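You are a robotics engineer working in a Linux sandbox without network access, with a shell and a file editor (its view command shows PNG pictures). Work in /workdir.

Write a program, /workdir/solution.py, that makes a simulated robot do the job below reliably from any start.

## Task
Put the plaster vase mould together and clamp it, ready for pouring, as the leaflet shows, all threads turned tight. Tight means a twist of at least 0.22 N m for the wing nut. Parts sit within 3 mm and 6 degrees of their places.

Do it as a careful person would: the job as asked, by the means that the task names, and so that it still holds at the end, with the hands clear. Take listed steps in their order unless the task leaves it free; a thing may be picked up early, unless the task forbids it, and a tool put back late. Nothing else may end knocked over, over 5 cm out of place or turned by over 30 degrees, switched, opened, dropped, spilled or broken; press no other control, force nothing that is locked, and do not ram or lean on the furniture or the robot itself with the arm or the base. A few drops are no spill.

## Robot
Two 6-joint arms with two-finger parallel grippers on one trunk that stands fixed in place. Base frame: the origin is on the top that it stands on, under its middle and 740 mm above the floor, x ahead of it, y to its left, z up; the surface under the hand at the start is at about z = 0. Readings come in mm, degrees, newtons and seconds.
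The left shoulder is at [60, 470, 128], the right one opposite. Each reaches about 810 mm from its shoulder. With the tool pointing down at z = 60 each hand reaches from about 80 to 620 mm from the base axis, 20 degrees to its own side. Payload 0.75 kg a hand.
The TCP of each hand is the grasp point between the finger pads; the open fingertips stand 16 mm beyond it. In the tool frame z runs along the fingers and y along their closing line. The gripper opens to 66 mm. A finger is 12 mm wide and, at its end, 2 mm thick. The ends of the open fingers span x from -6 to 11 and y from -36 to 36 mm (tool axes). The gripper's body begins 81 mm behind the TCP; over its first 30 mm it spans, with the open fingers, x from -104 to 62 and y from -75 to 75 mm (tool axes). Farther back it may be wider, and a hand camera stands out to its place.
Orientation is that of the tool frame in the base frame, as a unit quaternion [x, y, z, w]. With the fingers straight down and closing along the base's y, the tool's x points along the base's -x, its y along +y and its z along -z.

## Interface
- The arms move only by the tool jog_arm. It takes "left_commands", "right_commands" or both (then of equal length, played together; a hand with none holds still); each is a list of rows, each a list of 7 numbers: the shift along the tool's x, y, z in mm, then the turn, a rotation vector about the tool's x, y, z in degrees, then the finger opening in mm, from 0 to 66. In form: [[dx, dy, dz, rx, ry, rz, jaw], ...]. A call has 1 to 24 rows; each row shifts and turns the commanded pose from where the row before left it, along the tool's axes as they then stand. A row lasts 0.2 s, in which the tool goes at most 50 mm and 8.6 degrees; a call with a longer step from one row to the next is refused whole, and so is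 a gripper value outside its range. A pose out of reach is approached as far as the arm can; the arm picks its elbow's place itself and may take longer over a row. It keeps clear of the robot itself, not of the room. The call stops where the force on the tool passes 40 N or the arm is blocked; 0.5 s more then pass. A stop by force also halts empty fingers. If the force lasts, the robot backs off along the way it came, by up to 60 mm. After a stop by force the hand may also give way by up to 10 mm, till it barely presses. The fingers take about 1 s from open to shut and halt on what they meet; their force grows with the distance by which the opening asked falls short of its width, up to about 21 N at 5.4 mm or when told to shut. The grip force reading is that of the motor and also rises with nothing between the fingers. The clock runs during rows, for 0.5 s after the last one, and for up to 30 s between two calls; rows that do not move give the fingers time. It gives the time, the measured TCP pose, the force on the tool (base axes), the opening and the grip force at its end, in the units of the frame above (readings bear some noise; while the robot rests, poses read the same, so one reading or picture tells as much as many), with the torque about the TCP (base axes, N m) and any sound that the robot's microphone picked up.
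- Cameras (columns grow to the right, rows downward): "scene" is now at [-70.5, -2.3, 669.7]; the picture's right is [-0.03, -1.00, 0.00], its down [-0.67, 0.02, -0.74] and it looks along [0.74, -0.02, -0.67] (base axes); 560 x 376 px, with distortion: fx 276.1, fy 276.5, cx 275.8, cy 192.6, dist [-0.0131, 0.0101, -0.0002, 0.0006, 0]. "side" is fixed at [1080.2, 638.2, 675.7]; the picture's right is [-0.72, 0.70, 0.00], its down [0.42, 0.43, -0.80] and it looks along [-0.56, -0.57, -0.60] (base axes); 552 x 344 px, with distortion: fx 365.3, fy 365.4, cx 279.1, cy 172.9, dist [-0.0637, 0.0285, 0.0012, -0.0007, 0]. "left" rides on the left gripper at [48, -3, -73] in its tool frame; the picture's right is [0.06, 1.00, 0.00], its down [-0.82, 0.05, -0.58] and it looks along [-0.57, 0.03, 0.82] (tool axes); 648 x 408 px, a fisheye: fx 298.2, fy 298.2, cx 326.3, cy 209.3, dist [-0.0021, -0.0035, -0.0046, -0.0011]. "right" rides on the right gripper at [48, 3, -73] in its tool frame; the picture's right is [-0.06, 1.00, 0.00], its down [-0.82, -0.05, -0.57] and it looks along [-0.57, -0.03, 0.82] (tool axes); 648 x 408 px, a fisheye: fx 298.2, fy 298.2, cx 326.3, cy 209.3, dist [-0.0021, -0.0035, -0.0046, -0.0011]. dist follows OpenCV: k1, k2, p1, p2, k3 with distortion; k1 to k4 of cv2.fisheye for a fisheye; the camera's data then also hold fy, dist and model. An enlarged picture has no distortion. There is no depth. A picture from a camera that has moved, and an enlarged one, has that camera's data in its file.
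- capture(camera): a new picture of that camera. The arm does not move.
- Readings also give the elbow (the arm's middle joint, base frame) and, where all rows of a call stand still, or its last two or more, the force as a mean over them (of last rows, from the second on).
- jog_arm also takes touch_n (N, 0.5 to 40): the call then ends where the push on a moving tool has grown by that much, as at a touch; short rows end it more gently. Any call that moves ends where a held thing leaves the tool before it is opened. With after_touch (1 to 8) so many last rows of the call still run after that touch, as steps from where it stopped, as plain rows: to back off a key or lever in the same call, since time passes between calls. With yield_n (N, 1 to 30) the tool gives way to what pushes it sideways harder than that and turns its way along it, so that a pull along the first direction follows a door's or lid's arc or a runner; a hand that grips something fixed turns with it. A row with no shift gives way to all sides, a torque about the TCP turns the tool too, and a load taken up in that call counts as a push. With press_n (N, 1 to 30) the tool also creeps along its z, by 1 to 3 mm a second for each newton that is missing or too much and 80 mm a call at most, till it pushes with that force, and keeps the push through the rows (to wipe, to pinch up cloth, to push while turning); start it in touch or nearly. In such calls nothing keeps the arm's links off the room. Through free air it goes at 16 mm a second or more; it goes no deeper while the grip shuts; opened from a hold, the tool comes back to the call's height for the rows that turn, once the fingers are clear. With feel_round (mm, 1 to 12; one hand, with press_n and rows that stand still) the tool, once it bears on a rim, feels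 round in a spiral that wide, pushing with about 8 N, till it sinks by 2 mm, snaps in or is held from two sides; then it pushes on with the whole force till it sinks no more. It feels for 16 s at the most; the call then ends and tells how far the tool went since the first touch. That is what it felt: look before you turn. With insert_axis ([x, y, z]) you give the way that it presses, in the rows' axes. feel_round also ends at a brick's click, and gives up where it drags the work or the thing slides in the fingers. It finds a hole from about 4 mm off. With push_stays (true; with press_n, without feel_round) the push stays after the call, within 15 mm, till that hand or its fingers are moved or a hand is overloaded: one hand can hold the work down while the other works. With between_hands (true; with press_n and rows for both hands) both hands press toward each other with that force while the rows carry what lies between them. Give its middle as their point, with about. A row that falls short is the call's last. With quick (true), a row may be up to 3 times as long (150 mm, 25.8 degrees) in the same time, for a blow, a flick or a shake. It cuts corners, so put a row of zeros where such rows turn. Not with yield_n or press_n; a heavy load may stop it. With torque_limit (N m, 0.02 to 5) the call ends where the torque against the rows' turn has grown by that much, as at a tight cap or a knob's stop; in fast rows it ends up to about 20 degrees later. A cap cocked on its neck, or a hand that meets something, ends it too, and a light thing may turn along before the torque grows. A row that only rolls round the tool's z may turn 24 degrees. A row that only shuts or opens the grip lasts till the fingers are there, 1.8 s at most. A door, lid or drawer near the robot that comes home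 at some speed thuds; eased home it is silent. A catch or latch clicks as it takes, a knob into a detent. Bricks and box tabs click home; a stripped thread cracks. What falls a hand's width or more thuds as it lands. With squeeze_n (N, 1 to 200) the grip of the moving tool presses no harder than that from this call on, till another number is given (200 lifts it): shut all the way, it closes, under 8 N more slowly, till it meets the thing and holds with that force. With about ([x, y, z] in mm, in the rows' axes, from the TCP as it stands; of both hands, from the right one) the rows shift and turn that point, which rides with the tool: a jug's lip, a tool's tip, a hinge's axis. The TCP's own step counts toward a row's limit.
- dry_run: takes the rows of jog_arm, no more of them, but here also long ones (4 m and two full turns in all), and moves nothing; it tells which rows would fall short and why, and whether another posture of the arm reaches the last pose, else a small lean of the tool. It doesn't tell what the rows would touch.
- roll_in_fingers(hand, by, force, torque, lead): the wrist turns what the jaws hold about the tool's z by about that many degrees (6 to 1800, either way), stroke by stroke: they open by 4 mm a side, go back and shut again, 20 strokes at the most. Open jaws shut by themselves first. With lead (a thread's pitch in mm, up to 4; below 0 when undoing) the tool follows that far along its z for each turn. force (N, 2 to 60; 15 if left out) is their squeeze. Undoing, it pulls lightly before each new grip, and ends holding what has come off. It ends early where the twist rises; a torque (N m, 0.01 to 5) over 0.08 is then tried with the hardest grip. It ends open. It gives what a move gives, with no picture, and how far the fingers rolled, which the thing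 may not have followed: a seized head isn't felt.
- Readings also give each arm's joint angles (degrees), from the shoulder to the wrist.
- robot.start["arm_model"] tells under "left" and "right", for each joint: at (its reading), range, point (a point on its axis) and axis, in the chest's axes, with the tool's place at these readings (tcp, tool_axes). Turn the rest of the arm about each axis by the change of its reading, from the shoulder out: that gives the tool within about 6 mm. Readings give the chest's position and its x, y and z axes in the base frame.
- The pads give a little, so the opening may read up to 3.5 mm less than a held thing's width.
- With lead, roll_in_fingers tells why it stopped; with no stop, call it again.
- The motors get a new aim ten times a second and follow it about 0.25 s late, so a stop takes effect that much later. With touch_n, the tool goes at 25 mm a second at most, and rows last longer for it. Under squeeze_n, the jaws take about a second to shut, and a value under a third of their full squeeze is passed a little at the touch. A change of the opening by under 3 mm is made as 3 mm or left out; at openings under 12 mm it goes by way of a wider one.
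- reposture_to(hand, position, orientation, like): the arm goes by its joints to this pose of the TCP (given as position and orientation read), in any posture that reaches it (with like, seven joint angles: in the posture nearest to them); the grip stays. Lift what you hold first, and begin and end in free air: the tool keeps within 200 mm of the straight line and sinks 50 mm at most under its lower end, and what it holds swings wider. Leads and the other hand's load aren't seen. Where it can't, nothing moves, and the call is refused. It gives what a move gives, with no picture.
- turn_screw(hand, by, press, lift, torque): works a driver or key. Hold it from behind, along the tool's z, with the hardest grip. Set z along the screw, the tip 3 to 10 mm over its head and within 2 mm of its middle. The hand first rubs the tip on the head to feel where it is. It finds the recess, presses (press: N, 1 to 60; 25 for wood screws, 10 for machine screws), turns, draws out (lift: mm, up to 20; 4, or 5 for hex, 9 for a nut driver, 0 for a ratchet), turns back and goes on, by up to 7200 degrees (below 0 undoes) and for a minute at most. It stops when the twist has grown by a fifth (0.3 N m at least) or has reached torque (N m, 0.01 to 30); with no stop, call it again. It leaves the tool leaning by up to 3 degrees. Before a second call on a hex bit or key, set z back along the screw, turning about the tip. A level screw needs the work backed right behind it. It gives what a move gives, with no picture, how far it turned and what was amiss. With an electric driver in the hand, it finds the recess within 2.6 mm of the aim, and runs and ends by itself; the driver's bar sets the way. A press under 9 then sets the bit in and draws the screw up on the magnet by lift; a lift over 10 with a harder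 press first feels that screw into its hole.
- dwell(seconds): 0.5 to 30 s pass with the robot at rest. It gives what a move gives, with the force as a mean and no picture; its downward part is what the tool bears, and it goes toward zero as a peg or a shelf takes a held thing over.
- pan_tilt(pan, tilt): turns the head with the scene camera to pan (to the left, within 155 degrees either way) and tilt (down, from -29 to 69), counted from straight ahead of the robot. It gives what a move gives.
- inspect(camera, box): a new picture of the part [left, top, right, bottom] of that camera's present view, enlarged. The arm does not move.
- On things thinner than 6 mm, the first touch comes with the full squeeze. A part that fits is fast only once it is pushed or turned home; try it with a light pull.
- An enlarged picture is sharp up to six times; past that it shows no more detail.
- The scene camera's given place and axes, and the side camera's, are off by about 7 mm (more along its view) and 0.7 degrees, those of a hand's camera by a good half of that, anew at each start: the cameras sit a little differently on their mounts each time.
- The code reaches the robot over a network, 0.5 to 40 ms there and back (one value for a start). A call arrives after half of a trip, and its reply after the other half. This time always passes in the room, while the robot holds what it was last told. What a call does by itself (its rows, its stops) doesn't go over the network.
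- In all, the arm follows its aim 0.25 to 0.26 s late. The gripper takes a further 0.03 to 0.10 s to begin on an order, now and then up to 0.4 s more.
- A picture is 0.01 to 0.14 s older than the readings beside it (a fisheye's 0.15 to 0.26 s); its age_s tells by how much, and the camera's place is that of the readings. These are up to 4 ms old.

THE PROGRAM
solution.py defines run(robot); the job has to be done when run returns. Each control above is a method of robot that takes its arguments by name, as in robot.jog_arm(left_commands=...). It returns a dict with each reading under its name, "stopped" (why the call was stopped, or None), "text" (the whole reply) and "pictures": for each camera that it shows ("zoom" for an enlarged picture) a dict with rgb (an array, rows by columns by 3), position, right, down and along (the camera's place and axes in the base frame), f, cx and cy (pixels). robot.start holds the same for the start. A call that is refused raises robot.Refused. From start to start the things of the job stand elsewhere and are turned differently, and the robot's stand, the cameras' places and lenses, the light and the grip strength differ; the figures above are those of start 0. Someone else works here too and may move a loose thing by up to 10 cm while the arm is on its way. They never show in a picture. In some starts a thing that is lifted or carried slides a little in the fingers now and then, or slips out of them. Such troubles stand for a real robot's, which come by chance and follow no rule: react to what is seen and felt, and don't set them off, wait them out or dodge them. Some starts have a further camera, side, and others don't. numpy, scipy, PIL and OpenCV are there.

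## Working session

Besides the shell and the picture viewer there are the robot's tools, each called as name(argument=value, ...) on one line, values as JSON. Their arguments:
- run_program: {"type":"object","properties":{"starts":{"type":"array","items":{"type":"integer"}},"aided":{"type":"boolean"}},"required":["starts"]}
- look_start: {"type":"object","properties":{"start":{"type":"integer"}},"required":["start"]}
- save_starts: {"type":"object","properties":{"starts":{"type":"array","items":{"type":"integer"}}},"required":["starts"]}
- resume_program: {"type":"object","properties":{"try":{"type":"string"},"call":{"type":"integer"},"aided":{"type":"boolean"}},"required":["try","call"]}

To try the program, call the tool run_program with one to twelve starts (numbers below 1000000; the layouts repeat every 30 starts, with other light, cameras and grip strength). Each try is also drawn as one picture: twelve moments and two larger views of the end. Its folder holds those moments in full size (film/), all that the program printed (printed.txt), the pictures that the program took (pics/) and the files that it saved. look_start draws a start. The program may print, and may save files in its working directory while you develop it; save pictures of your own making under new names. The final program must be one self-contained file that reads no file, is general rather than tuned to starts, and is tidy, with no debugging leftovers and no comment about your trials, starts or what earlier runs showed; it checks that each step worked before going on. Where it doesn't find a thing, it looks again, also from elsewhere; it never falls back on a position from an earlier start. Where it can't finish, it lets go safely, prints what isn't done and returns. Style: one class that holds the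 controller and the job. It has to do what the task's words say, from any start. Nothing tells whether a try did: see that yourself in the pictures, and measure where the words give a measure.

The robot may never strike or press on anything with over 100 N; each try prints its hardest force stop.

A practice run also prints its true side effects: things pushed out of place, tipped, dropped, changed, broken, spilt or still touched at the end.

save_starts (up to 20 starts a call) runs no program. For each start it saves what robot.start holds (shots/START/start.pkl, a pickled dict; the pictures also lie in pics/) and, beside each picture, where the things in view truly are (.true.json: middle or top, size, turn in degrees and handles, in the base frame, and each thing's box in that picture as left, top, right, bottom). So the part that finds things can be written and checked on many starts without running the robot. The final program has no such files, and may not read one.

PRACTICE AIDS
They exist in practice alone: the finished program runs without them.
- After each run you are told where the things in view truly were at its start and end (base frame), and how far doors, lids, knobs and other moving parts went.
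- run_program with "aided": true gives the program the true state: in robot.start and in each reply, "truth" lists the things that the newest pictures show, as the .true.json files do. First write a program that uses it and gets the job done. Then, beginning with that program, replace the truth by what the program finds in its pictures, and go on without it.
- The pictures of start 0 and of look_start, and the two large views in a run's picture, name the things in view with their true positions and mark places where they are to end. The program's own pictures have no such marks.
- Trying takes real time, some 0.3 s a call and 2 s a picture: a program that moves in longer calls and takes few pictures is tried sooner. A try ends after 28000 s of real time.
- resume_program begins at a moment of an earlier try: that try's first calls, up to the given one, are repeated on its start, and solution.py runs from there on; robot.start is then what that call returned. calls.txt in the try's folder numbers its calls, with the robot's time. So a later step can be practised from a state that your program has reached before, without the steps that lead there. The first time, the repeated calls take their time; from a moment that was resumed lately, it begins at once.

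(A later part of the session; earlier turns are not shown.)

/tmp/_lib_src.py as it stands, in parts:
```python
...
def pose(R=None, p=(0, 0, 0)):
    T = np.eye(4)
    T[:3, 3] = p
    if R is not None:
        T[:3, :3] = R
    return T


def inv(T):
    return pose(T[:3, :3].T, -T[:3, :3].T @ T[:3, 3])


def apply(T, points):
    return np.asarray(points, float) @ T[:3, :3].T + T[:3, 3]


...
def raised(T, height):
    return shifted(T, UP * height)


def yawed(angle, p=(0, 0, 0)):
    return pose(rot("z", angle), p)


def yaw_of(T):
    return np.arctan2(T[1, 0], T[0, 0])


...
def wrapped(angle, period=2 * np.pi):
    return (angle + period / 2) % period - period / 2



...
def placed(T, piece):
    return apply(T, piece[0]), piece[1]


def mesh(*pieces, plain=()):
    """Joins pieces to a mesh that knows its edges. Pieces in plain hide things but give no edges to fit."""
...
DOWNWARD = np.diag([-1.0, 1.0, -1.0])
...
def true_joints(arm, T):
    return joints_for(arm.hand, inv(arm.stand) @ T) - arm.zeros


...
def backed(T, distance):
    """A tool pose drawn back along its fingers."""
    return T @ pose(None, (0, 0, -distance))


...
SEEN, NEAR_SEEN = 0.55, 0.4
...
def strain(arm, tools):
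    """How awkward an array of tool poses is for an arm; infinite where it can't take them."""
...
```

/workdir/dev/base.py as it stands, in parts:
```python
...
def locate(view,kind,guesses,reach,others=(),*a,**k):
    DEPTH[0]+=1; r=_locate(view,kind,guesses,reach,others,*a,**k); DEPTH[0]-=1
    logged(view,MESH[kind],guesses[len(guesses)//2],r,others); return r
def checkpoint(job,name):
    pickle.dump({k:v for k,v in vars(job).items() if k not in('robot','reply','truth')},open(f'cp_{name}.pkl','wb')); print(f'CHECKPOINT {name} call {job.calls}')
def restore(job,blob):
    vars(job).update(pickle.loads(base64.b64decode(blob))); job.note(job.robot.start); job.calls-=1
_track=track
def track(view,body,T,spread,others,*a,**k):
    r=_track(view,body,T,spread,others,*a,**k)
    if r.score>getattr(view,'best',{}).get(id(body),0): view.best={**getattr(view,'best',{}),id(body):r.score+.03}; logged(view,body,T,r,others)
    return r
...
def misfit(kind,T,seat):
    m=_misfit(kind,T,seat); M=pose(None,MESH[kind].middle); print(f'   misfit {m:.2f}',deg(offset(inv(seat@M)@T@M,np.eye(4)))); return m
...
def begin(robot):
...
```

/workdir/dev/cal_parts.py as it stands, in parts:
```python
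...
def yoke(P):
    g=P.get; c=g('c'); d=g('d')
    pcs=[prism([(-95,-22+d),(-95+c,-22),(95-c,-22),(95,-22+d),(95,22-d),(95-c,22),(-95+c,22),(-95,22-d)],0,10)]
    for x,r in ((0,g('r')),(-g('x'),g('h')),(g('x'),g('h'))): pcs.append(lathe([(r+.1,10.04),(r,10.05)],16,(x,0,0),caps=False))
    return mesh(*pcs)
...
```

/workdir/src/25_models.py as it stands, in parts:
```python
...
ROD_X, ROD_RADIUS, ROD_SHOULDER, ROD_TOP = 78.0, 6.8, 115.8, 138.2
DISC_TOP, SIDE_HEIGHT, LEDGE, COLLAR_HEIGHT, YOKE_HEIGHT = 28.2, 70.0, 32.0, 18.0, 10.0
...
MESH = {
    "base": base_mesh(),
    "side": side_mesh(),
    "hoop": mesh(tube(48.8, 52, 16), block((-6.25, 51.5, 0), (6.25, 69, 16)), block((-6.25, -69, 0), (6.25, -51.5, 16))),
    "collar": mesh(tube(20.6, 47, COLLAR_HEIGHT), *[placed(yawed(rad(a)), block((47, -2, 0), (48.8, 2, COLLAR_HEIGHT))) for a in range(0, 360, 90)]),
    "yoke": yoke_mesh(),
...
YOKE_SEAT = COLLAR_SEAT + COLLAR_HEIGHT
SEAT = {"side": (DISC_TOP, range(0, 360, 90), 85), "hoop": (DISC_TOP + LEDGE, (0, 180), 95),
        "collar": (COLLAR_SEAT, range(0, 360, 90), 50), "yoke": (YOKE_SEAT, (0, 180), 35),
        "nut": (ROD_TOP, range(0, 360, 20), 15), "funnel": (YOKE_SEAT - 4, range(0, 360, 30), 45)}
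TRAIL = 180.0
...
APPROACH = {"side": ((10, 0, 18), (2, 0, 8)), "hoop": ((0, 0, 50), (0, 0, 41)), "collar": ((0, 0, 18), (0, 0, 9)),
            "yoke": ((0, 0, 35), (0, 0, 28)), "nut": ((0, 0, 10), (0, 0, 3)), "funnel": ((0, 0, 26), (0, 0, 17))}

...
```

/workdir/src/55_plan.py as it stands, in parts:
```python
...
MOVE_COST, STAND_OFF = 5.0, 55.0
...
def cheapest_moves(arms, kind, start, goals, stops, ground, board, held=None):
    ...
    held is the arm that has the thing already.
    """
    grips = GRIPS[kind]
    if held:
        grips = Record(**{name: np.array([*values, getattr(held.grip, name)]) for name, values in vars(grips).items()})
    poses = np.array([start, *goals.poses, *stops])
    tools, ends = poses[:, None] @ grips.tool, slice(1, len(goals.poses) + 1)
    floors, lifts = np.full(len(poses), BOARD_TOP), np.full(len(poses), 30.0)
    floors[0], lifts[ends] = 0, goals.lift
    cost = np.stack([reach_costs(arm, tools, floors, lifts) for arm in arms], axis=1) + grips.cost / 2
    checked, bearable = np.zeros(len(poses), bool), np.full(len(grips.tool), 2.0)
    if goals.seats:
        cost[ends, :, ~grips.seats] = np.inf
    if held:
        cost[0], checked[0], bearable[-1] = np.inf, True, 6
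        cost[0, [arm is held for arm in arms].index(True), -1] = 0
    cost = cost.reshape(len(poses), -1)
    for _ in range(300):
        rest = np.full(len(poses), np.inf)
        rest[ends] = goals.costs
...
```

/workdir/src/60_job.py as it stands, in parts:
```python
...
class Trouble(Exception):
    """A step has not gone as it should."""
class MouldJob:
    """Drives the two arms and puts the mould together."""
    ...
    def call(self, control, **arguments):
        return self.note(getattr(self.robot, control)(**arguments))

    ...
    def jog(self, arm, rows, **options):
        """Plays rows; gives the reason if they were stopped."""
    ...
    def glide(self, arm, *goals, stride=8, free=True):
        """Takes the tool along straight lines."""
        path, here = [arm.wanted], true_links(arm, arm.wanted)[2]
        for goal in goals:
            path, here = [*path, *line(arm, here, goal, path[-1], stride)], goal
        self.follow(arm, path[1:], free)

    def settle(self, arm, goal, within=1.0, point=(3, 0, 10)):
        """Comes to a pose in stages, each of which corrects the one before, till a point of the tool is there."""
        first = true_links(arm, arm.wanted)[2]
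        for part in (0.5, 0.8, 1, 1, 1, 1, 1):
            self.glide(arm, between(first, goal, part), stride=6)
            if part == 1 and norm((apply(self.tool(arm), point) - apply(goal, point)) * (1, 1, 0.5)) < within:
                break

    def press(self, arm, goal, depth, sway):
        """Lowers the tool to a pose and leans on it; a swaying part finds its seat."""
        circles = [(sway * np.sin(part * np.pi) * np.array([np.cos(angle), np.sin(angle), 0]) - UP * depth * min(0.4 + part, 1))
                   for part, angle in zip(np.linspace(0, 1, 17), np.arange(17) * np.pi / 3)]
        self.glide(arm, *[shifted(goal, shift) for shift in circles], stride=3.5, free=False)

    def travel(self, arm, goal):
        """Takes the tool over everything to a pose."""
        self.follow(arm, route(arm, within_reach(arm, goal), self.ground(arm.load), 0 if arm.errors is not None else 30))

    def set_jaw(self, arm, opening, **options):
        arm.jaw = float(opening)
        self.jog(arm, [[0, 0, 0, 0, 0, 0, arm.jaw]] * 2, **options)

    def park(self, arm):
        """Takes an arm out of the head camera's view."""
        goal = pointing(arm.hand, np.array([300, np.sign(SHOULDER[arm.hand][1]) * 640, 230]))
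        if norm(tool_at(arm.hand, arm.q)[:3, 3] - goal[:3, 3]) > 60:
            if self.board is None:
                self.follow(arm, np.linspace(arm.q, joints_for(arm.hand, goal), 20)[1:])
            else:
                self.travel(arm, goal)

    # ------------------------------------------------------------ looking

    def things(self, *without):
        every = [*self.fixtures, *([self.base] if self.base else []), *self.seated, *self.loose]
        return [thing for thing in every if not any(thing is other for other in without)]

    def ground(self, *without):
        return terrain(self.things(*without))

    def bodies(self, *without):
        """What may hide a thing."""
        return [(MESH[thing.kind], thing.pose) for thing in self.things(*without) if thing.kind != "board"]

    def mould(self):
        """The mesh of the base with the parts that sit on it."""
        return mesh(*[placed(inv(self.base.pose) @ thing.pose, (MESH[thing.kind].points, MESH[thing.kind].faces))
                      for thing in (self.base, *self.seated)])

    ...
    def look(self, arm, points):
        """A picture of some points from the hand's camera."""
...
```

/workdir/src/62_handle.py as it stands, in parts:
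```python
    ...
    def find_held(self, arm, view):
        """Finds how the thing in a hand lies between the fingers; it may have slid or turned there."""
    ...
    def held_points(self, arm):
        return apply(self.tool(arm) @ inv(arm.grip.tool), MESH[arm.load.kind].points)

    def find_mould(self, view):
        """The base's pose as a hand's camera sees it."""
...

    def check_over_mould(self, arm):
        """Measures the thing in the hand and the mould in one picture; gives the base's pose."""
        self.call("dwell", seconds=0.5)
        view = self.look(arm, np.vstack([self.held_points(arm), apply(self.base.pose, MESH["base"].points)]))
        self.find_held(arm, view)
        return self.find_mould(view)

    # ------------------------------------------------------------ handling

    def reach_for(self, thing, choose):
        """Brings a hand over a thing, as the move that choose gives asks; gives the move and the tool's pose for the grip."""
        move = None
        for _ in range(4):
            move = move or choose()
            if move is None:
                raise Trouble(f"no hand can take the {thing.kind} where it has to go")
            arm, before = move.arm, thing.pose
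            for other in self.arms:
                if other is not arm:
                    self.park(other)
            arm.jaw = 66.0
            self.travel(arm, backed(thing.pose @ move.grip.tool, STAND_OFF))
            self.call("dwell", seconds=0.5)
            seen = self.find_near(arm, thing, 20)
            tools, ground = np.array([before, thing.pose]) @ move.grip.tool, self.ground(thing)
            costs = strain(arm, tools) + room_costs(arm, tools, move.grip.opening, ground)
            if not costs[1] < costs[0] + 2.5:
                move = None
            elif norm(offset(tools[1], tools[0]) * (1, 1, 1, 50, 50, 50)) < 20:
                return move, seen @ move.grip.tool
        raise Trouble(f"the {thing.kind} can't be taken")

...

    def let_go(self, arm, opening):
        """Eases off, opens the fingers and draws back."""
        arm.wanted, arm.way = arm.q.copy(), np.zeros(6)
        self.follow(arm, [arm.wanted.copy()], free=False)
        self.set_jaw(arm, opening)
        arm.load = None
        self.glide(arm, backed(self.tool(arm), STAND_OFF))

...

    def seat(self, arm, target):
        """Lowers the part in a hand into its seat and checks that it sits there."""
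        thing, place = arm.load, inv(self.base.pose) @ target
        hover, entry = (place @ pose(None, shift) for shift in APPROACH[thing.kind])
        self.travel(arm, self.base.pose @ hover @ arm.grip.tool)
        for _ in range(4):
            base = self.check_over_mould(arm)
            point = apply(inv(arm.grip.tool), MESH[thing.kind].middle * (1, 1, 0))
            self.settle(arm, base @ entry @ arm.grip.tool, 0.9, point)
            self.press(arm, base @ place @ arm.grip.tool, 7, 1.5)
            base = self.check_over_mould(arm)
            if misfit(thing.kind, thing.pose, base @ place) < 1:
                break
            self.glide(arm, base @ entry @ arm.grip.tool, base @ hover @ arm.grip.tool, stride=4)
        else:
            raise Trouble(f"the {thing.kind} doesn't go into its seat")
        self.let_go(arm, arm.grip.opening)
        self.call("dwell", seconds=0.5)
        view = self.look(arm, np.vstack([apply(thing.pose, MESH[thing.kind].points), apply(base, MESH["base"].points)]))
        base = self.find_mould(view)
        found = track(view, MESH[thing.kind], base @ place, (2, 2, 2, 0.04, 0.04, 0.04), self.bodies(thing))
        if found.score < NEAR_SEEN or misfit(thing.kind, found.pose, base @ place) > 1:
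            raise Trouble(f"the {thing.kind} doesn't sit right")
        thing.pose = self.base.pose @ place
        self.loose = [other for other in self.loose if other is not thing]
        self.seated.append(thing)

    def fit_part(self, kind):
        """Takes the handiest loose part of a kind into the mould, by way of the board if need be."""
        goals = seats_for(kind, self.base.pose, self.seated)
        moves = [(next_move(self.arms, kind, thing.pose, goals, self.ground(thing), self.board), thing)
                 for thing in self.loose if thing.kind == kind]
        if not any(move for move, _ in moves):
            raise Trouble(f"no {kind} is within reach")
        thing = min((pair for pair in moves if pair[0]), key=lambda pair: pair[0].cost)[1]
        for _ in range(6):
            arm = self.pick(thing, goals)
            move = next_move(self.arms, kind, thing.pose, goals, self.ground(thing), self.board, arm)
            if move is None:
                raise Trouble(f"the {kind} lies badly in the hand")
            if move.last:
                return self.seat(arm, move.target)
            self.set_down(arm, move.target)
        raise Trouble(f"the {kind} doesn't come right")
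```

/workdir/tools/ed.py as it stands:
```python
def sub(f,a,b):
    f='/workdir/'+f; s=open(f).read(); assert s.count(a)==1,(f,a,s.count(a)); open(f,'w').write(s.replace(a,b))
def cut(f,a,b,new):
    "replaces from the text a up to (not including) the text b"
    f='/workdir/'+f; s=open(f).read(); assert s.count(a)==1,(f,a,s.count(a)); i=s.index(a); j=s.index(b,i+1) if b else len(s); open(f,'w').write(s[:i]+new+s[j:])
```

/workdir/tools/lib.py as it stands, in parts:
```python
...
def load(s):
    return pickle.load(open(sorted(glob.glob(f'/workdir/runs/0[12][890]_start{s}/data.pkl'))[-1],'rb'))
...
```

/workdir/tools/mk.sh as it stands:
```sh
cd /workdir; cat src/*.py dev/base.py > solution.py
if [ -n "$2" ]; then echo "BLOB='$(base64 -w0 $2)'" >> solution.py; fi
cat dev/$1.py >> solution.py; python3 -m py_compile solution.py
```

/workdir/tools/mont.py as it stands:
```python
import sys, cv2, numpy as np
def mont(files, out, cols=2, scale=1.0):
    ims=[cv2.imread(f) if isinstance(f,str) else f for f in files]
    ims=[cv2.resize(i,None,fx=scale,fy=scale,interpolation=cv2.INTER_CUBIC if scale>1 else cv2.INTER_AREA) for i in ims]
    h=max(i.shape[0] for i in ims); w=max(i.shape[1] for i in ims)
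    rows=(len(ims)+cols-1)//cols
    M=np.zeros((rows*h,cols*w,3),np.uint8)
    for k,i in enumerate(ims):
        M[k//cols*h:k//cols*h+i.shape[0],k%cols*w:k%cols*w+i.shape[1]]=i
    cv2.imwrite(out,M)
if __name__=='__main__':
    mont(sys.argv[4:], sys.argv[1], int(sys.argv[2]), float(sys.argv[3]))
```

```bash
cd /workdir && grep -i -c "sound\|crack" runs/039_start7/printed.txt runs/038_start7/printed.txt; PYTHONPATH=tools python3 - <<'EOF'
from ed import *
sub('src/25_models.py','"nut": (ROD_TOP, range(0, 360, 20), 15)','"nut": (ROD_TOP - 4, (0, 90, 180, 270), 19)')
sub('src/25_models.py','"nut": ((0, 0, 10), (0, 0, 3))','"nut": ((0, 0, 14), (0, 0, 7))')
sub('src/55_plan.py','''    floors[0], lifts[ends] = 0, goals.lift
''','''    floors[0], lifts[ends] = 0, goals.lift
    if held:  # a fingertip may touch the board a little before the thing does
        tools[ends.stop:, -1, 2, 3] += 3
''')
sub('src/60_job.py','''    def park(self, arm):''','''    def roll(self, arm, angle, step, **options):
        """Turns the wrist alone, by at most step degrees a row; tells whether a torque ended that."""
        count = int(abs(angle) / rad(step)) + 1
        arm.aim, arm.wanted[5] = arm.aim @ yawed(angle), arm.wanted[5] + angle
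        rows = [[0, 0, 0, 0, 0, float(np.degrees(angle)) / count, arm.jaw]] * count + [[0, 0, 0, 0, 0, 0, arm.jaw]] * 2
        stopped = self.jog(arm, rows, **options)
        if stopped and "torque" not in stopped:
            raise Trouble(f"the {arm.hand} arm was stopped: {stopped}")
        return bool(stopped)

    def park(self, arm):''')
cut('src/62_handle.py','    def seat(self, arm, target):','    def fit_part(self, kind):','''    def start_thread(self, arm, on_rod):
        """Turns a nut that lies on its rod, pulls lightly and tells whether the thread holds it."""
        turned = [on_rod @ yawed(rad(-a)) for a in range(25, 301, 25)]
        self.glide(arm, *[raised(T, -4) @ arm.grip.tool for T in turned], free=False)
        self.glide(arm, raised(turned[-1], 7) @ arm.grip.tool, stride=3, free=False)
        base = self.check_over_mould(arm)
        return apply(inv(base), arm.load.pose[:3, 3])[2] < SEAT["nut"][0] + 1.5

    def insert(self, arm, place):
        """Lowers the part in a hand into a place on the base, and checks that it is there."""
        thing = arm.load
        hover, entry = (place @ pose(None, shift) for shift in APPROACH[thing.kind])
        for _ in range(4):
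            self.travel(arm, self.base.pose @ hover @ arm.grip.tool)
            base = self.check_over_mould(arm)
            point = apply(inv(arm.grip.tool), MESH[thing.kind].middle * (1, 1, 0))
            self.settle(arm, base @ entry @ arm.grip.tool, 0.6 if thing.kind in ("nut", "funnel") else 0.9, point)
            self.press(arm, base @ place @ arm.grip.tool, 4 if thing.kind == "nut" else 7, 1.5)
            base = self.check_over_mould(arm)
            if misfit(thing.kind, thing.pose, base @ place) < 1 and (thing.kind != "nut" or self.start_thread(arm, base @ place)):
                return
            rise = hover[2, 3] - place[2, 3]
            self.glide(arm, raised(self.tool(arm), rise), stride=4)
        raise Trouble(f"the {thing.kind} doesn't go into its seat")

    def seat(self, arm, target):
        """Puts the part in a hand into the mould and checks that it stays there."""
        thing, place = arm.load, inv(self.base.pose) @ target
        if thing.kind == "nut":
            place = place @ yawed(true_joints(arm, target @ arm.grip.tool)[5] + rad(150))
        self.insert(arm, place)
        if thing.kind == "nut":
            self.let_go(arm, self.CLEAR_OF_WINGS, 5)
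        else:
            self.let_go(arm, arm.grip.opening)
            view = self.look_over_mould(arm, thing)
            base = self.find_mould(view)
            found = track(view, MESH[thing.kind], base @ place, (2, 2, 2, 0.04, 0.04, 0.04), self.bodies(thing))
            if found.score < NEAR_SEEN or misfit(thing.kind, found.pose, base @ place) > 1:
                raise Trouble(f"the {thing.kind} doesn't sit right")
        thing.pose, thing.tight = self.base.pose @ place, thing.kind != "nut"
        self.loose = [other for other in self.loose if other is not thing]
        self.seated.append(thing)

    def stroke(self, arm):
        """Turns a nut by its wings as far as the wrist goes; tells whether it has become tight."""
        self.set_jaw(arm, self.BETWEEN_WINGS)
        self.roll(arm, rad(4), 3)
        friction, tight = arm.moment[2], False
        while not tight and arm.wanted[5] < self.STROKE_END - rad(5):
            if self.roll(arm, self.STROKE_END - arm.wanted[5], 18, torque_limit=0.12):
                for _ in range(8):
                    self.roll(arm, rad(4), 3)
                    if tight := arm.moment[2] - friction > self.TIGHT:
                        break
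        self.roll(arm, rad(-12), 7)
        self.set_jaw(arm, self.CLEAR_OF_WINGS)
        return tight

    def find_on_rod(self, arm, nut):
        """Measures a nut's height and turn on its rod; gives its pose as the hand's camera sees it, and the way left to the yoke."""
        view = self.look_over_mould(arm, nut)
        base, place = self.find_mould(view, nut), inv(self.base.pose) @ nut.pose
        guesses = [base @ raised(place, z) @ yawed(rad(a)) for a in range(0, 180, 10) for z in (0, -2.5)]
        found = locate(view, "nut", guesses, 3, self.bodies(nut), 0.02, 6)
        seen = inv(base) @ found.pose
        if found.score < NEAR_SEEN or norm(seen[:2, 3] - place[:2, 3]) > 2.5:
            self.seated = [other for other in self.seated if other is not nut]
            raise Trouble("the nut isn't on its rod")
        nut.pose = self.base.pose @ yawed(yaw_of(seen), (*place[:2, 3], seen[2, 3]))
        return base @ inv(self.base.pose) @ nut.pose, seen[2, 3] - YOKE_SEAT - YOKE_HEIGHT

    def tighten(self, nut):
        """Runs a started nut down its rod till it is tight."""
        def astride(arm, T, near):
            """The tool's pose with a finger on each side of the wings, and the wrist's roll within a quarter turn of near."""
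            tool = pose(T[:3, :3] @ DOWNWARD, (*T[:2, 3], T[2, 3] + 21))
            roll = true_joints(arm, tool)[5]
            return tool @ yawed(near + wrapped(roll - near, np.pi) - roll) @ pose(None, (-2, 0, 0))

        arm = min(self.arms, key=lambda arm: strain(arm, astride(arm, nut.pose, 0)[None])[0] + norm(self.tool(arm)[:3, 3] - nut.pose[:3, 3]) / 100)
        if norm(self.tool(arm)[:3, 3] - nut.pose[:3, 3]) > 40:
            self.make_way(arm)
            arm.jaw = self.CLEAR_OF_WINGS
            self.travel(arm, raised(astride(arm, nut.pose, 0), 25))
        tight = False
        for _ in range(8):
            seen, left = self.find_on_rod(arm, nut)
            if tight and left < 2.8:
                nut.tight = True
                return self.glide(arm, backed(self.tool(arm), STAND_OFF))
            if tight:
                raise Trouble("the nut is stuck above the yoke")
            goal = astride(arm, seen, rad(-30))
            self.roll(arm, true_joints(arm, goal)[5] - arm.wanted[5], 22)
            self.settle(arm, goal, 1.2)
            for k in range(4):
                if k:
                    self.roll(arm, rad(-188), 22)
                if tight := self.stroke(arm):
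                    break
        raise Trouble("the nut doesn't become tight")

''')
sub('src/62_handle.py','''    def let_go(self, arm, opening):''','''    def let_go(self, arm, opening, back=STAND_OFF):''')
sub('src/62_handle.py','''        arm.load = None
        self.glide(arm, backed(self.tool(arm), STAND_OFF))''','''        arm.load = None
        self.glide(arm, backed(self.tool(arm), back))''')
sub('src/62_handle.py','''            for other in self.arms:
                if other is not arm:
                    self.park(other)
            arm.jaw = 66.0''','''            self.make_way(arm)
            arm.jaw = 66.0''')
sub('src/60_job.py','''    # ------------------------------------------------------------ looking
''','''    def make_way(self, arm):
        """Parks the other arm."""
        self.park(next(other for other in self.arms if other is not arm))

    # ------------------------------------------------------------ looking
''')
sub('src/60_job.py','''    ORDER = ''','''    BETWEEN_WINGS, CLEAR_OF_WINGS, STROKE_END, TIGHT = 26.0, 54.0, rad(125), 0.42
    ORDER = ''')
sub('src/60_job.py','''    def mould(self):
        """The mesh of the base with the parts that sit on it."""
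        return mesh(*[placed(inv(self.base.pose) @ thing.pose, (MESH[thing.kind].points, MESH[thing.kind].faces))
                      for thing in (self.base, *self.seated)])''','''    def mould(self):
        """The mesh of the base with the parts that sit firmly on it."""
        return mesh(*[placed(inv(self.base.pose) @ thing.pose, (MESH[thing.kind].points, MESH[thing.kind].faces))
                      for thing in (self.base, *[part for part in self.seated if part.tight])])''')
sub('src/62_handle.py','self.find_mould(view, nut)','self.find_mould(view)')
cut('src/62_handle.py','    def check_over_mould(self, arm):','    # ------------------------------------------------------------ handling','''    def look_over_mould(self, arm, thing):
        self.call("dwell", seconds=0.5)
        points = self.held_points(arm) if thing is arm.load else apply(thing.pose, MESH[thing.kind].points)
        return self.look(arm, np.vstack([points, apply(self.base.pose, MESH["base"].points)]))

    def check_over_mould(self, arm):
        """Measures the thing in the hand and the mould in one picture; gives the base's pose."""
        view = self.look_over_mould(arm, arm.load)
        self.find_held(arm, view)
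        return self.find_mould(view)

''')
sub('dev/base.py',"    vars(job).update(pickle.loads(base64.b64decode(blob)));","    vars(job).update(pickle.loads(base64.b64decode(blob)))\n    for t in job.seated: t.tight=getattr(t,'tight',True)\n   ")
EOF
cat >> dev/base.py <<'EOF'
_roll=MouldJob.roll
def roll(self,arm,angle,step,**k):
    r=_roll(self,arm,angle,step,**k)
    if 0<angle<.1 or r: print('   roll q %.0f M %.2f'%(np.degrees(arm.q[5]),arm.moment[2]),r)
    return r
MouldJob.roll=roll
_onrod=MouldJob.find_on_rod
def find_on_rod(self,arm,nut):
    r=_onrod(self,arm,nut); print('   on rod, left %.1f'%r[1]); return r
MouldJob.find_on_rod=find_on_rod
EOF
cat > dev/t14.py <<'EOF'
def run(robot):
    job=begin(robot); arm=job.arms[0]; nut=arm.load
    job.seat(arm,job.base.pose@yawed(0,(-ROD_X*np.sign(job.base.pose[1,0])*-1,0,SEAT['nut'][0])))
    job.tighten(nut); checkpoint(job,'nut')
    job.fit_part('funnel'); checkpoint(job,'funnel')
EOF
python3 - <<'EOF'
import pickle,numpy as np
from types import SimpleNamespace
d=pickle.load(open('/workdir/runs/036_start7/cp_hover.pkl','rb')); print(d['base'].pose)
EOF
sed -n '/def restore/,/^_track/p' dev/base.py
```

```text
runs/039_start7/printed.txt:0
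runs/038_start7/printed.txt:0
[[ 2.58968798e-01 -9.65885688e-01  0.00000000e+00  4.12568957e+02]
 [ 9.65885688e-01  2.58968798e-01  0.00000000e+00  1.13230082e+01]
 [ 0.00000000e+00  0.00000000e+00  1.00000000e+00  1.20000000e+01]
 [ 0.00000000e+00  0.00000000e+00  0.00000000e+00  1.00000000e+00]]
def restore(job,blob):
    vars(job).update(pickle.loads(base64.b64decode(blob)))
    for t in job.seated: t.tight=getattr(t,'tight',True)
    job.note(job.robot.start); job.calls-=1
_track=track
```

```bash
cd /workdir && cat > dev/t14.py <<'EOF'
def run(robot):
    job=begin(robot); arm=job.arms[0]; nut=arm.load
    job.seat(arm,job.base.pose@yawed(0,(ROD_X,0,SEAT['nut'][0])))
    job.tighten(nut); checkpoint(job,'nut')
    job.fit_part('funnel'); checkpoint(job,'funnel')
EOF
sh tools/mk.sh t14 runs/036_start7/cp_hover.pkl
```

```text
(no output)
```

resume_program(try="036_start7", call=385)

```text
start 7: the program crashed; ended at 920 s after 177 calls; force stops 0; side effects: mould funnel is still touched; picture: runs/040_start7/film.png
truly, at the start (base frame, mm): mould base middle [401.0, 14.0, 81.0], turned -105.0 degrees; plaster mould side middle [359.0, -247.0, 50.0], turned -55.0 degrees; plaster mould side middle [479.0, -173.0, 50.0], turned -109.0 degrees; plaster mould side middle [389.0, -329.0, 50.0], turned -71.0 degrees; plaster mould side middle [479.0, -323.0, 50.0], turned -36.0 degrees; mould hoop middle [555.0, 256.0, 20.0], turned -93.0 degrees; plaster mould collar middle [596.0, 449.0, 21.0], turned -44.0 degrees; wooden yoke middle [327.0, 328.0, 29.0], turned 91.0 degrees; slip funnel middle [410.0, 404.0, 41.0], turned 91.0 degrees; wing nut middle [637.0, 42.0, 8.0], turned 132.0 degrees; wing nut middle [399.0, 182.0,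 21.0], turned -173.0 degrees; vase mould leaflet middle [161.0, 85.0, 133.0], turned 92.0 degrees; mould ware board middle [458.0, 60.0, 16.0], turned 91.0 degrees
truly, at the end (base frame, mm): mould base middle [401.0, 14.0, 81.0], turned -105.0 degrees; plaster mould side middle [369.0, 22.0, 78.0], turned 166.0 degrees; plaster mould side middle [393.0, -18.0, 78.0], turned -104.0 degrees; plaster mould side middle [409.0, 46.0, 78.0], turned 75.0 degrees; plaster mould side middle [433.0, 6.0, 78.0], turned -14.0 degrees; mould hoop middle [402.0, 14.0, 80.0], turned -104.0 degrees; plaster mould collar middle [401.0, 14.0, 119.0], turned -14.0 degrees; wooden yoke middle [402.0, 14.0, 133.0], turned -105.0 degrees; slip funnel middle [401.0, 13.0, 174.0], turned -130.0 degrees; wing nut middle [638.0, 42.0, 8.0], turned 131.0 degrees; wing nut middle [421.0, 89.0, 149.0], turned -107.0 degrees; mould ware board middle [458.0, 60.0, 16.0], turned 91.0 degrees; vase mould leaflet middle [161.0, 85.0, 133.0], turned 92.0 degrees
oved [-1.9 -3.2  2.4 -0.9 -2.3  3.4]
   closed 52.7 31.2
   v9 funnel score 0.72 share 0.95 moved [-1.8  0.5 -0.9  0.2  1.6  0.5]
   plan funnel left cost 2.9 n1 lean 12/14 w54 at [ 5.2 -3.2 57.8] to [412.6  11.3 124.2] 0.0s
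   v10 funnel score 0.70 share 0.92 moved [ 1.2 -1.7  0.6 -2.  -1.5  0.1]
   v10 base score 0.67 share 0.14 moved [ 0.3  0.2 -0.6  0.2  0.1 -0.1]
   settle 7 calls, left [ 1.2 -0.7 -0.3]
   v11 funnel score 0.87 share 0.76 moved [-0.6  0.3 -0.1  0.3  0.7 -0.4]
   v11 base score 0.81 share 0.07 moved [ 0.9 -0.2 -0.4  0.1 -0.1 -0.1]
   misfit 1.52 [-1.1 -0.3 -3.   0.1 -0.1 -0.2]
   v12 funnel score 0.69 share 0.95 moved [-0.1  1.   0.3  1.2  0.1 -0.3]
   v12 base score 0.74 share 0.12 moved [ 0.6 -0.3 -0.1  0.2  0.  -0. ]
   settle 5 calls, left [ 0.5  0.2 -0.4]
   v13 funnel score 0.87 share 0.76 moved [-0.6  0.7 -0.2  0.7  0.7 -0.6]
   v13 base score 0.70 share 0.07 moved [ 0.3 -0.2 -0.5  0.   0.1 -0.1]
   misfit 1.40 [-0.7  0.1 -2.8 -0.2 -0.4 -0.8]
   v14 funnel score 0.70 share 0.95 moved [ 0.1 -1.   0.2 -1.1 -0.1 -0.4]
   v14 base score 0.74 share 0.13 moved [ 0.4  0.  -0.4  0.2  0.   0.1]
   settle 3 calls, left [-0.1 -0.3  0.9]
   v15 funnel score 0.87 share 0.76 moved [-0.1  0.8 -0.2  0.8  0.1 -0.6]
   v15 base score 0.73 share 0.07 moved [ 0.2 -0.2 -0.5  0.   0.1 -0.2]
   misfit 1.33 [-0.3  0.1 -2.7 -0.7 -0.5 -1. ]
   v16 funnel score 0.71 share 0.95 moved [ 0.5 -1.1  0.2 -1.3 -0.6 -0.7]
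   v16 base score 0.73 share 0.14 moved [ 0.4 -0.2 -0.4  0.2  0.1 -0.1]
   settle 7 calls, left [ 0.1 -0.4  7. ]
   v17 funnel score 0.87 share 0.76 moved [-0.1  0.1 -0.1  0.1  0.1  0.5]
   v17 base score 0.75 share 0.08 moved [-0.1 -0.2 -0.2  0.1  0.1 -0.1]
   misfit 1.52 [-0.  -0.3 -3.  -0.2  0.   0.1]
Traceback (most recent call last):
  File "solution.py", line 1759, in run
    job.fit_part('funnel'); checkpoint(job,'funnel')
    ~~~~~~~~~~~~^^^^^^^^^^
  File "solution.py", line 1654, in fit_part
    return self.seat(arm, move.target)
           ~~~~~~~~~^^^^^^^^^^^^^^^^^^
  File "solution.py", line 1567, in seat
    self.insert(arm, place)
    ~~~~~~~~~~~^^^^^^^^^^^^
  File "solution.py", line 1560, in insert
    raise Trouble(f"the {thing.kind} doesn't go into its seat")
<run_path>.Trouble: the funnel doesn't go into its seat
```

```bash
cd /workdir; grep -v '^   v.* base' runs/040_start7/printed.txt | head -50 | cut -c1-150; python3 tools/mont.py view/a.png 3 0.7 runs/040_start7/v008.jpg runs/040_start7/v009.jpg runs/040_start7/v010.jpg runs/040_start7/v011.jpg runs/040_start7/v016.jpg runs/040_start7/v007.jpg
```

```text
   v1 nut score 0.78 share 0.90 moved [ 0.2  0.3 -0.3  0.5 -1.1 -0.4]
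   settle 7 calls, left [ 0.6 -0.7  1.3]
   v2 nut score 0.82 share 0.94 moved [-0.3  0.3  0.2  0.6  1.3  1.1]
   misfit 0.41 [ 0.2 -1.   0.7 -1.2  0.4  1.1]
   v3 nut score 0.75 share 0.91 moved [-0.1  0.1 -0.1  0.3  0.   3.7]
   v4 nut score 0.76 share 0.93 moved [ -0.7   0.1  -0.6   0.5   0.3 -26.4]
   on rod, left 7.4
   roll q -30 M 0.11 False
   roll q -71 M 0.13 False
   roll q -71 M 0.13 False
   roll q -71 M 0.09 False
   v5 nut score 0.78 share 0.92 moved [ -0.6   0.1  -2.3  -0.5  -0.4 -20.9]
   on rod, left 5.1
   roll q -98 M 0.11 False
   roll q -71 M 0.10 False
   roll q -71 M 0.05 False
   roll q -71 M 0.12 False
   v6 nut score 0.79 share 0.92 moved [ -0.5   0.3  -2.1  -0.3   0.6 -83.5]
   on rod, left 3.0
   roll q -105 M 0.10 False
   roll q -71 M 0.13 False
   roll q -71 M 0.14 False
   STOPPED stopped in row 12 (left hand): the torque grew by the amount asked; the commanded pose is now the measured one
   roll q 101 M -0.06 True
   roll q 104 M 0.10 False
   roll q 108 M 0.10 False
   roll q 112 M 0.36 False
   roll q 115 M 0.70 False
   v7 nut score 0.77 share 0.92 moved [  0.1   0.1  -1.8   0.2  -0.4 -80.1]
   on rod, left 1.1
CHECKPOINT nut call 497
   plan funnel left cost 1.6 n1 lean 15/15 w54 at [ 5.  -2.9 56.8] to [412.6  11.3 124.2] 0.1s
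   plan funnel left cost 1.6 n1 lean 15/15 w54 at [ 5.  -2.9 56.8] to [412.6  11.3 124.2] 0.1s
   v8 funnel score 0.74 share 1.00 moved [-1.9 -3.2  2.4 -0.9 -2.3  3.4]
   closed 52.7 31.2
   v9 funnel score 0.72 share 0.95 moved [-1.8  0.5 -0.9  0.2  1.6  0.5]
   plan funnel left cost 2.9 n1 lean 12/14 w54 at [ 5.2 -3.2 57.8] to [412.6  11.3 124.2] 0.0s
   v10 funnel score 0.70 share 0.92 moved [ 1.2 -1.7  0.6 -2.  -1.5  0.1]
   settle 7 calls, left [ 1.2 -0.7 -0.3]
   v11 funnel score 0.87 share 0.76 moved [-0.6  0.3 -0.1  0.3  0.7 -0.4]
   misfit 1.52 [-1.1 -0.3 -3.   0.1 -0.1 -0.2]
   v12 funnel score 0.69 share 0.95 moved [-0.1  1.   0.3  1.2  0.1 -0.3]
   settle 5 calls, left [ 0.5  0.2 -0.4]
   v13 funnel score 0.87 share 0.76 moved [-0.6  0.7 -0.2  0.7  0.7 -0.6]
   misfit 1.40 [-0.7  0.1 -2.8 -0.2 -0.4 -0.8]
   v14 funnel score 0.70 share 0.95 moved [ 0.1 -1.   0.2 -1.1 -0.1 -0.4]
   settle 3 calls, left [-0.1 -0.3  0.9]
   v15 funnel score 0.87 share 0.76 moved [-0.1  0.8 -0.2  0.8  0.1 -0.6]
   misfit 1.33 [-0.3  0.1 -2.7 -0.7 -0.5 -1. ]
   v16 funnel score 0.71 share 0.95 moved [ 0.5 -1.1  0.2 -1.3 -0.6 -0.7]
```

View /workdir/view/a.png

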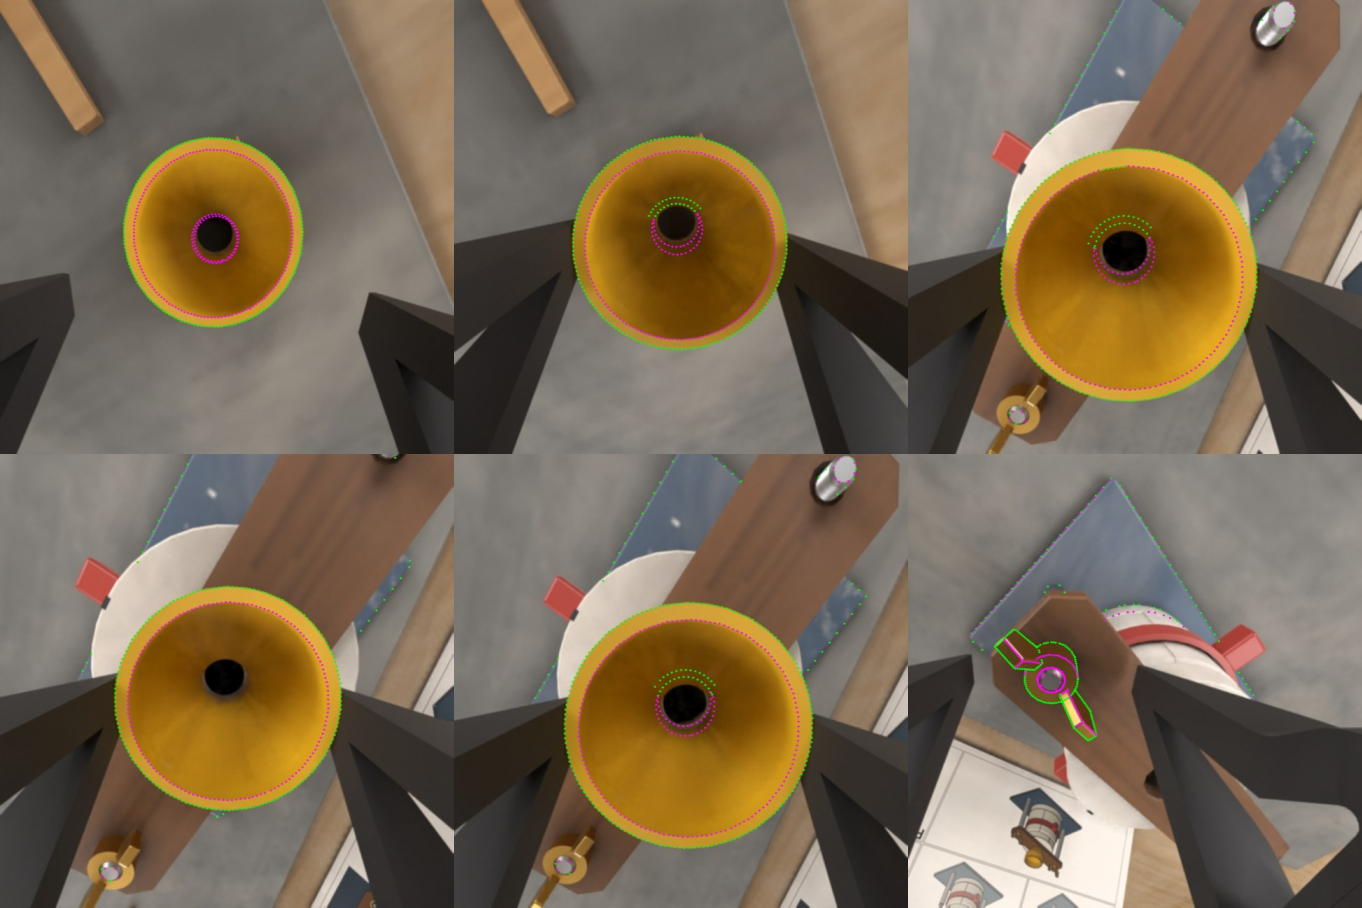

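```bash
cd /workdir && python3 - <<'EOF'
import json,glob
for s in range(0,30):
    f=glob.glob(f'shots/{s}/pics/*scene*.true.json')
    if not f: continue
    d=json.load(open(f[0]))
    d=d if isinstance(d,list) else d.get('things',d)
    for t in d:
        if 'funnel' in t['name']: print(s,{k:v for k,v in t.items() if k not in('name','box')})
EOF
ls runs/040_start7/film runs/040_start7/pics | head -40
```

```text
0 {'centre': [416.0, 286.0, 39.0], 'size': [54.0, 54.0, 54.0], 'yaw': 37.0, 'tilt': 0, 'foot_top_z': [12.0, 66.0]}
1 {'centre': [408.0, 271.0, 39.0], 'size': [54.0, 54.0, 54.0], 'yaw': 8.0, 'tilt': 0, 'foot_top_z': [12.0, 66.0]}
2 {'centre': [411.0, 202.0, 39.0], 'size': [54.0, 54.0, 54.0], 'yaw': -36.0, 'tilt': 0, 'foot_top_z': [12.0, 66.0]}
3 {'centre': [415.0, 315.0, 41.0], 'size': [54.0, 54.0, 54.0], 'yaw': 90.0, 'tilt': 0, 'foot_top_z': [14.0, 68.0]}
4 {'centre': [414.0, 360.0, 41.0], 'size': [54.0, 54.0, 54.0], 'yaw': 90.0, 'tilt': 0, 'foot_top_z': [14.0, 68.0]}
5 {'centre': [438.0, 283.0, 39.0], 'size': [54.0, 54.0, 54.0], 'yaw': -13.0, 'tilt': 0, 'foot_top_z': [12.0, 66.0]}
6 {'centre': [413.0, 314.0, 41.0], 'size': [54.0, 54.0, 54.0], 'yaw': 91.0, 'tilt': 0, 'foot_top_z': [14.0, 68.0]}
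7 {'centre': [410.0, 404.0, 41.0], 'size': [54.0, 54.0, 54.0], 'yaw': 91.0, 'tilt': 0, 'foot_top_z': [14.0, 68.0]}
8 {'centre': [415.0, 365.0, 41.0], 'size': [54.0, 54.0, 54.0], 'yaw': 90.0, 'tilt': 0, 'foot_top_z': [14.0, 68.0]}
9 {'centre': [418.0, 296.0, 41.0], 'size': [54.0, 54.0, 54.0], 'yaw': 90.0, 'tilt': 0, 'foot_top_z': [14.0, 68.0]}
10 {'centre': [423.0, 380.0, 41.0], 'size': [54.0, 54.0, 54.0], 'yaw': 89.0, 'tilt': 0, 'foot_top_z': [14.0, 68.0]}
11 {'centre': [454.0, 382.0, 40.0], 'size': [54.0, 54.0, 54.0], 'yaw': 178.0, 'tilt': 5, 'foot_top_z': [10.0, 69.0]}
12 {'centre': [427.0, 331.0, 41.0], 'size': [54.0, 54.0, 54.0], 'yaw': 89.0, 'tilt': 0, 'foot_top_z': [14.0, 68.0]}
13 {'centre': [422.0, 235.0, 39.0], 'size': [54.0, 54.0, 54.0], 'yaw': -2.0, 'tilt': 0, 'foot_top_z': [12.0, 66.0]}
14 {'centre': [414.0, 248.0, 39.0], 'size': [54.0, 54.0, 54.0], 'yaw': -40.0, 'tilt': 0, 'foot_top_z': [12.0, 66.0]}
15 {'centre': [467.0, 323.0, 39.0], 'size': [54.0, 54.0, 54.0], 'yaw': 50.0, 'tilt': 0, 'foot_top_z': [12.0, 66.0]}
16 {'centre': [434.0, 374.0, 39.0], 'size': [54.0, 54.0, 54.0], 'yaw': 27.0, 'tilt': 0, 'foot_top_z': [12.0, 66.0]}
17 {'centre': [410.0, 316.0, 39.0], 'size': [54.0, 54.0, 54.0], 'yaw': 110.0, 'tilt': 1, 'foot_top_z': [12.0, 67.0]}
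18 {'centre': [396.0, 332.0, 40.0], 'size': [54.0, 54.0, 54.0], 'yaw': -175.0, 'tilt': 6, 'foot_top_z': [10.0, 69.0]}
19 {'centre': [408.0, 301.0, 41.0], 'size': [54.0, 54.0, 54.0], 'yaw': 90.0, 'tilt': 0, 'foot_top_z': [14.0, 68.0]}
20 {'centre': [423.0, 373.0, 39.0], 'size': [54.0, 54.0, 54.0], 'yaw': -95.0, 'tilt': 0, 'foot_top_z': [12.0, 66.0]}
21 {'centre': [425.0, 291.0, 41.0], 'size': [54.0, 54.0, 54.0], 'yaw': 89.0, 'tilt': 0, 'foot_top_z': [14.0, 68.0]}
22 {'centre': [432.0, 418.0, 39.0], 'size': [54.0, 54.0, 54.0], 'yaw': -79.0, 'tilt': 0, 'foot_top_z': [12.0, 66.0]}
23 {'centre': [415.0, 396.0, 41.0], 'size': [54.0, 54.0, 54.0], 'yaw': 91.0, 'tilt': 0, 'foot_top_z': [14.0, 68.0]}
24 {'centre': [411.0, 314.0, 41.0], 'size': [54.0, 54.0, 54.0], 'yaw': 91.0, 'tilt': 0, 'foot_top_z': [14.0, 68.0]}
25 {'centre': [437.0, 308.0, 39.0], 'size': [54.0, 54.0, 54.0], 'yaw': -31.0, 'tilt': 0, 'foot_top_z': [12.0, 66.0]}
26 {'centre': [398.0, 276.0, 40.0], 'size': [54.0, 54.0, 54.0], 'yaw': -24.0, 'tilt': 5, 'foot_top_z': [10.0, 70.0]}
27 {'centre': [441.0, 372.0, 39.0], 'size': [54.0, 54.0, 54.0], 'yaw': -46.0, 'tilt': 0, 'foot_top_z': [12.0, 66.0]}
28 {'centre': [455.0, 331.0, 39.0], 'size': [54.0, 54.0, 54.0], 'yaw': 141.0, 'tilt': 0, 'foot_top_z': [12.0, 66.0]}
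29 {'centre': [464.0, 325.0, 39.0], 'size': [54.0, 54.0, 54.0], 'yaw': 38.0, 'tilt': 0, 'foot_top_z': [12.0, 66.0]}
runs/040_start7/film:
00_641s.png
01_675s.png
02_675s.png
03_711s.png
04_750s.png
05_750s.png
06_790s.png
07_790s.png
08_833s.png
09_877s.png
10_877s.png
11_920s.png

runs/040_start7/pics:
440_zoom.json
440_zoom.png
450_zoom.json
450_zoom.png
457_zoom.json
457_zoom.png
462_zoom.json
462_zoom.png
493_zoom.json
493_zoom.png
524_zoom.json
524_zoom.png
552_zoom.json
552_zoom.png
558_zoom.json
558_zoom.png
568_zoom.json
568_zoom.png
572_zoom.json
572_zoom.png
582_zoom.json
582_zoom.png
586_zoom.json
586_zoom.png
595_zoom.json
```

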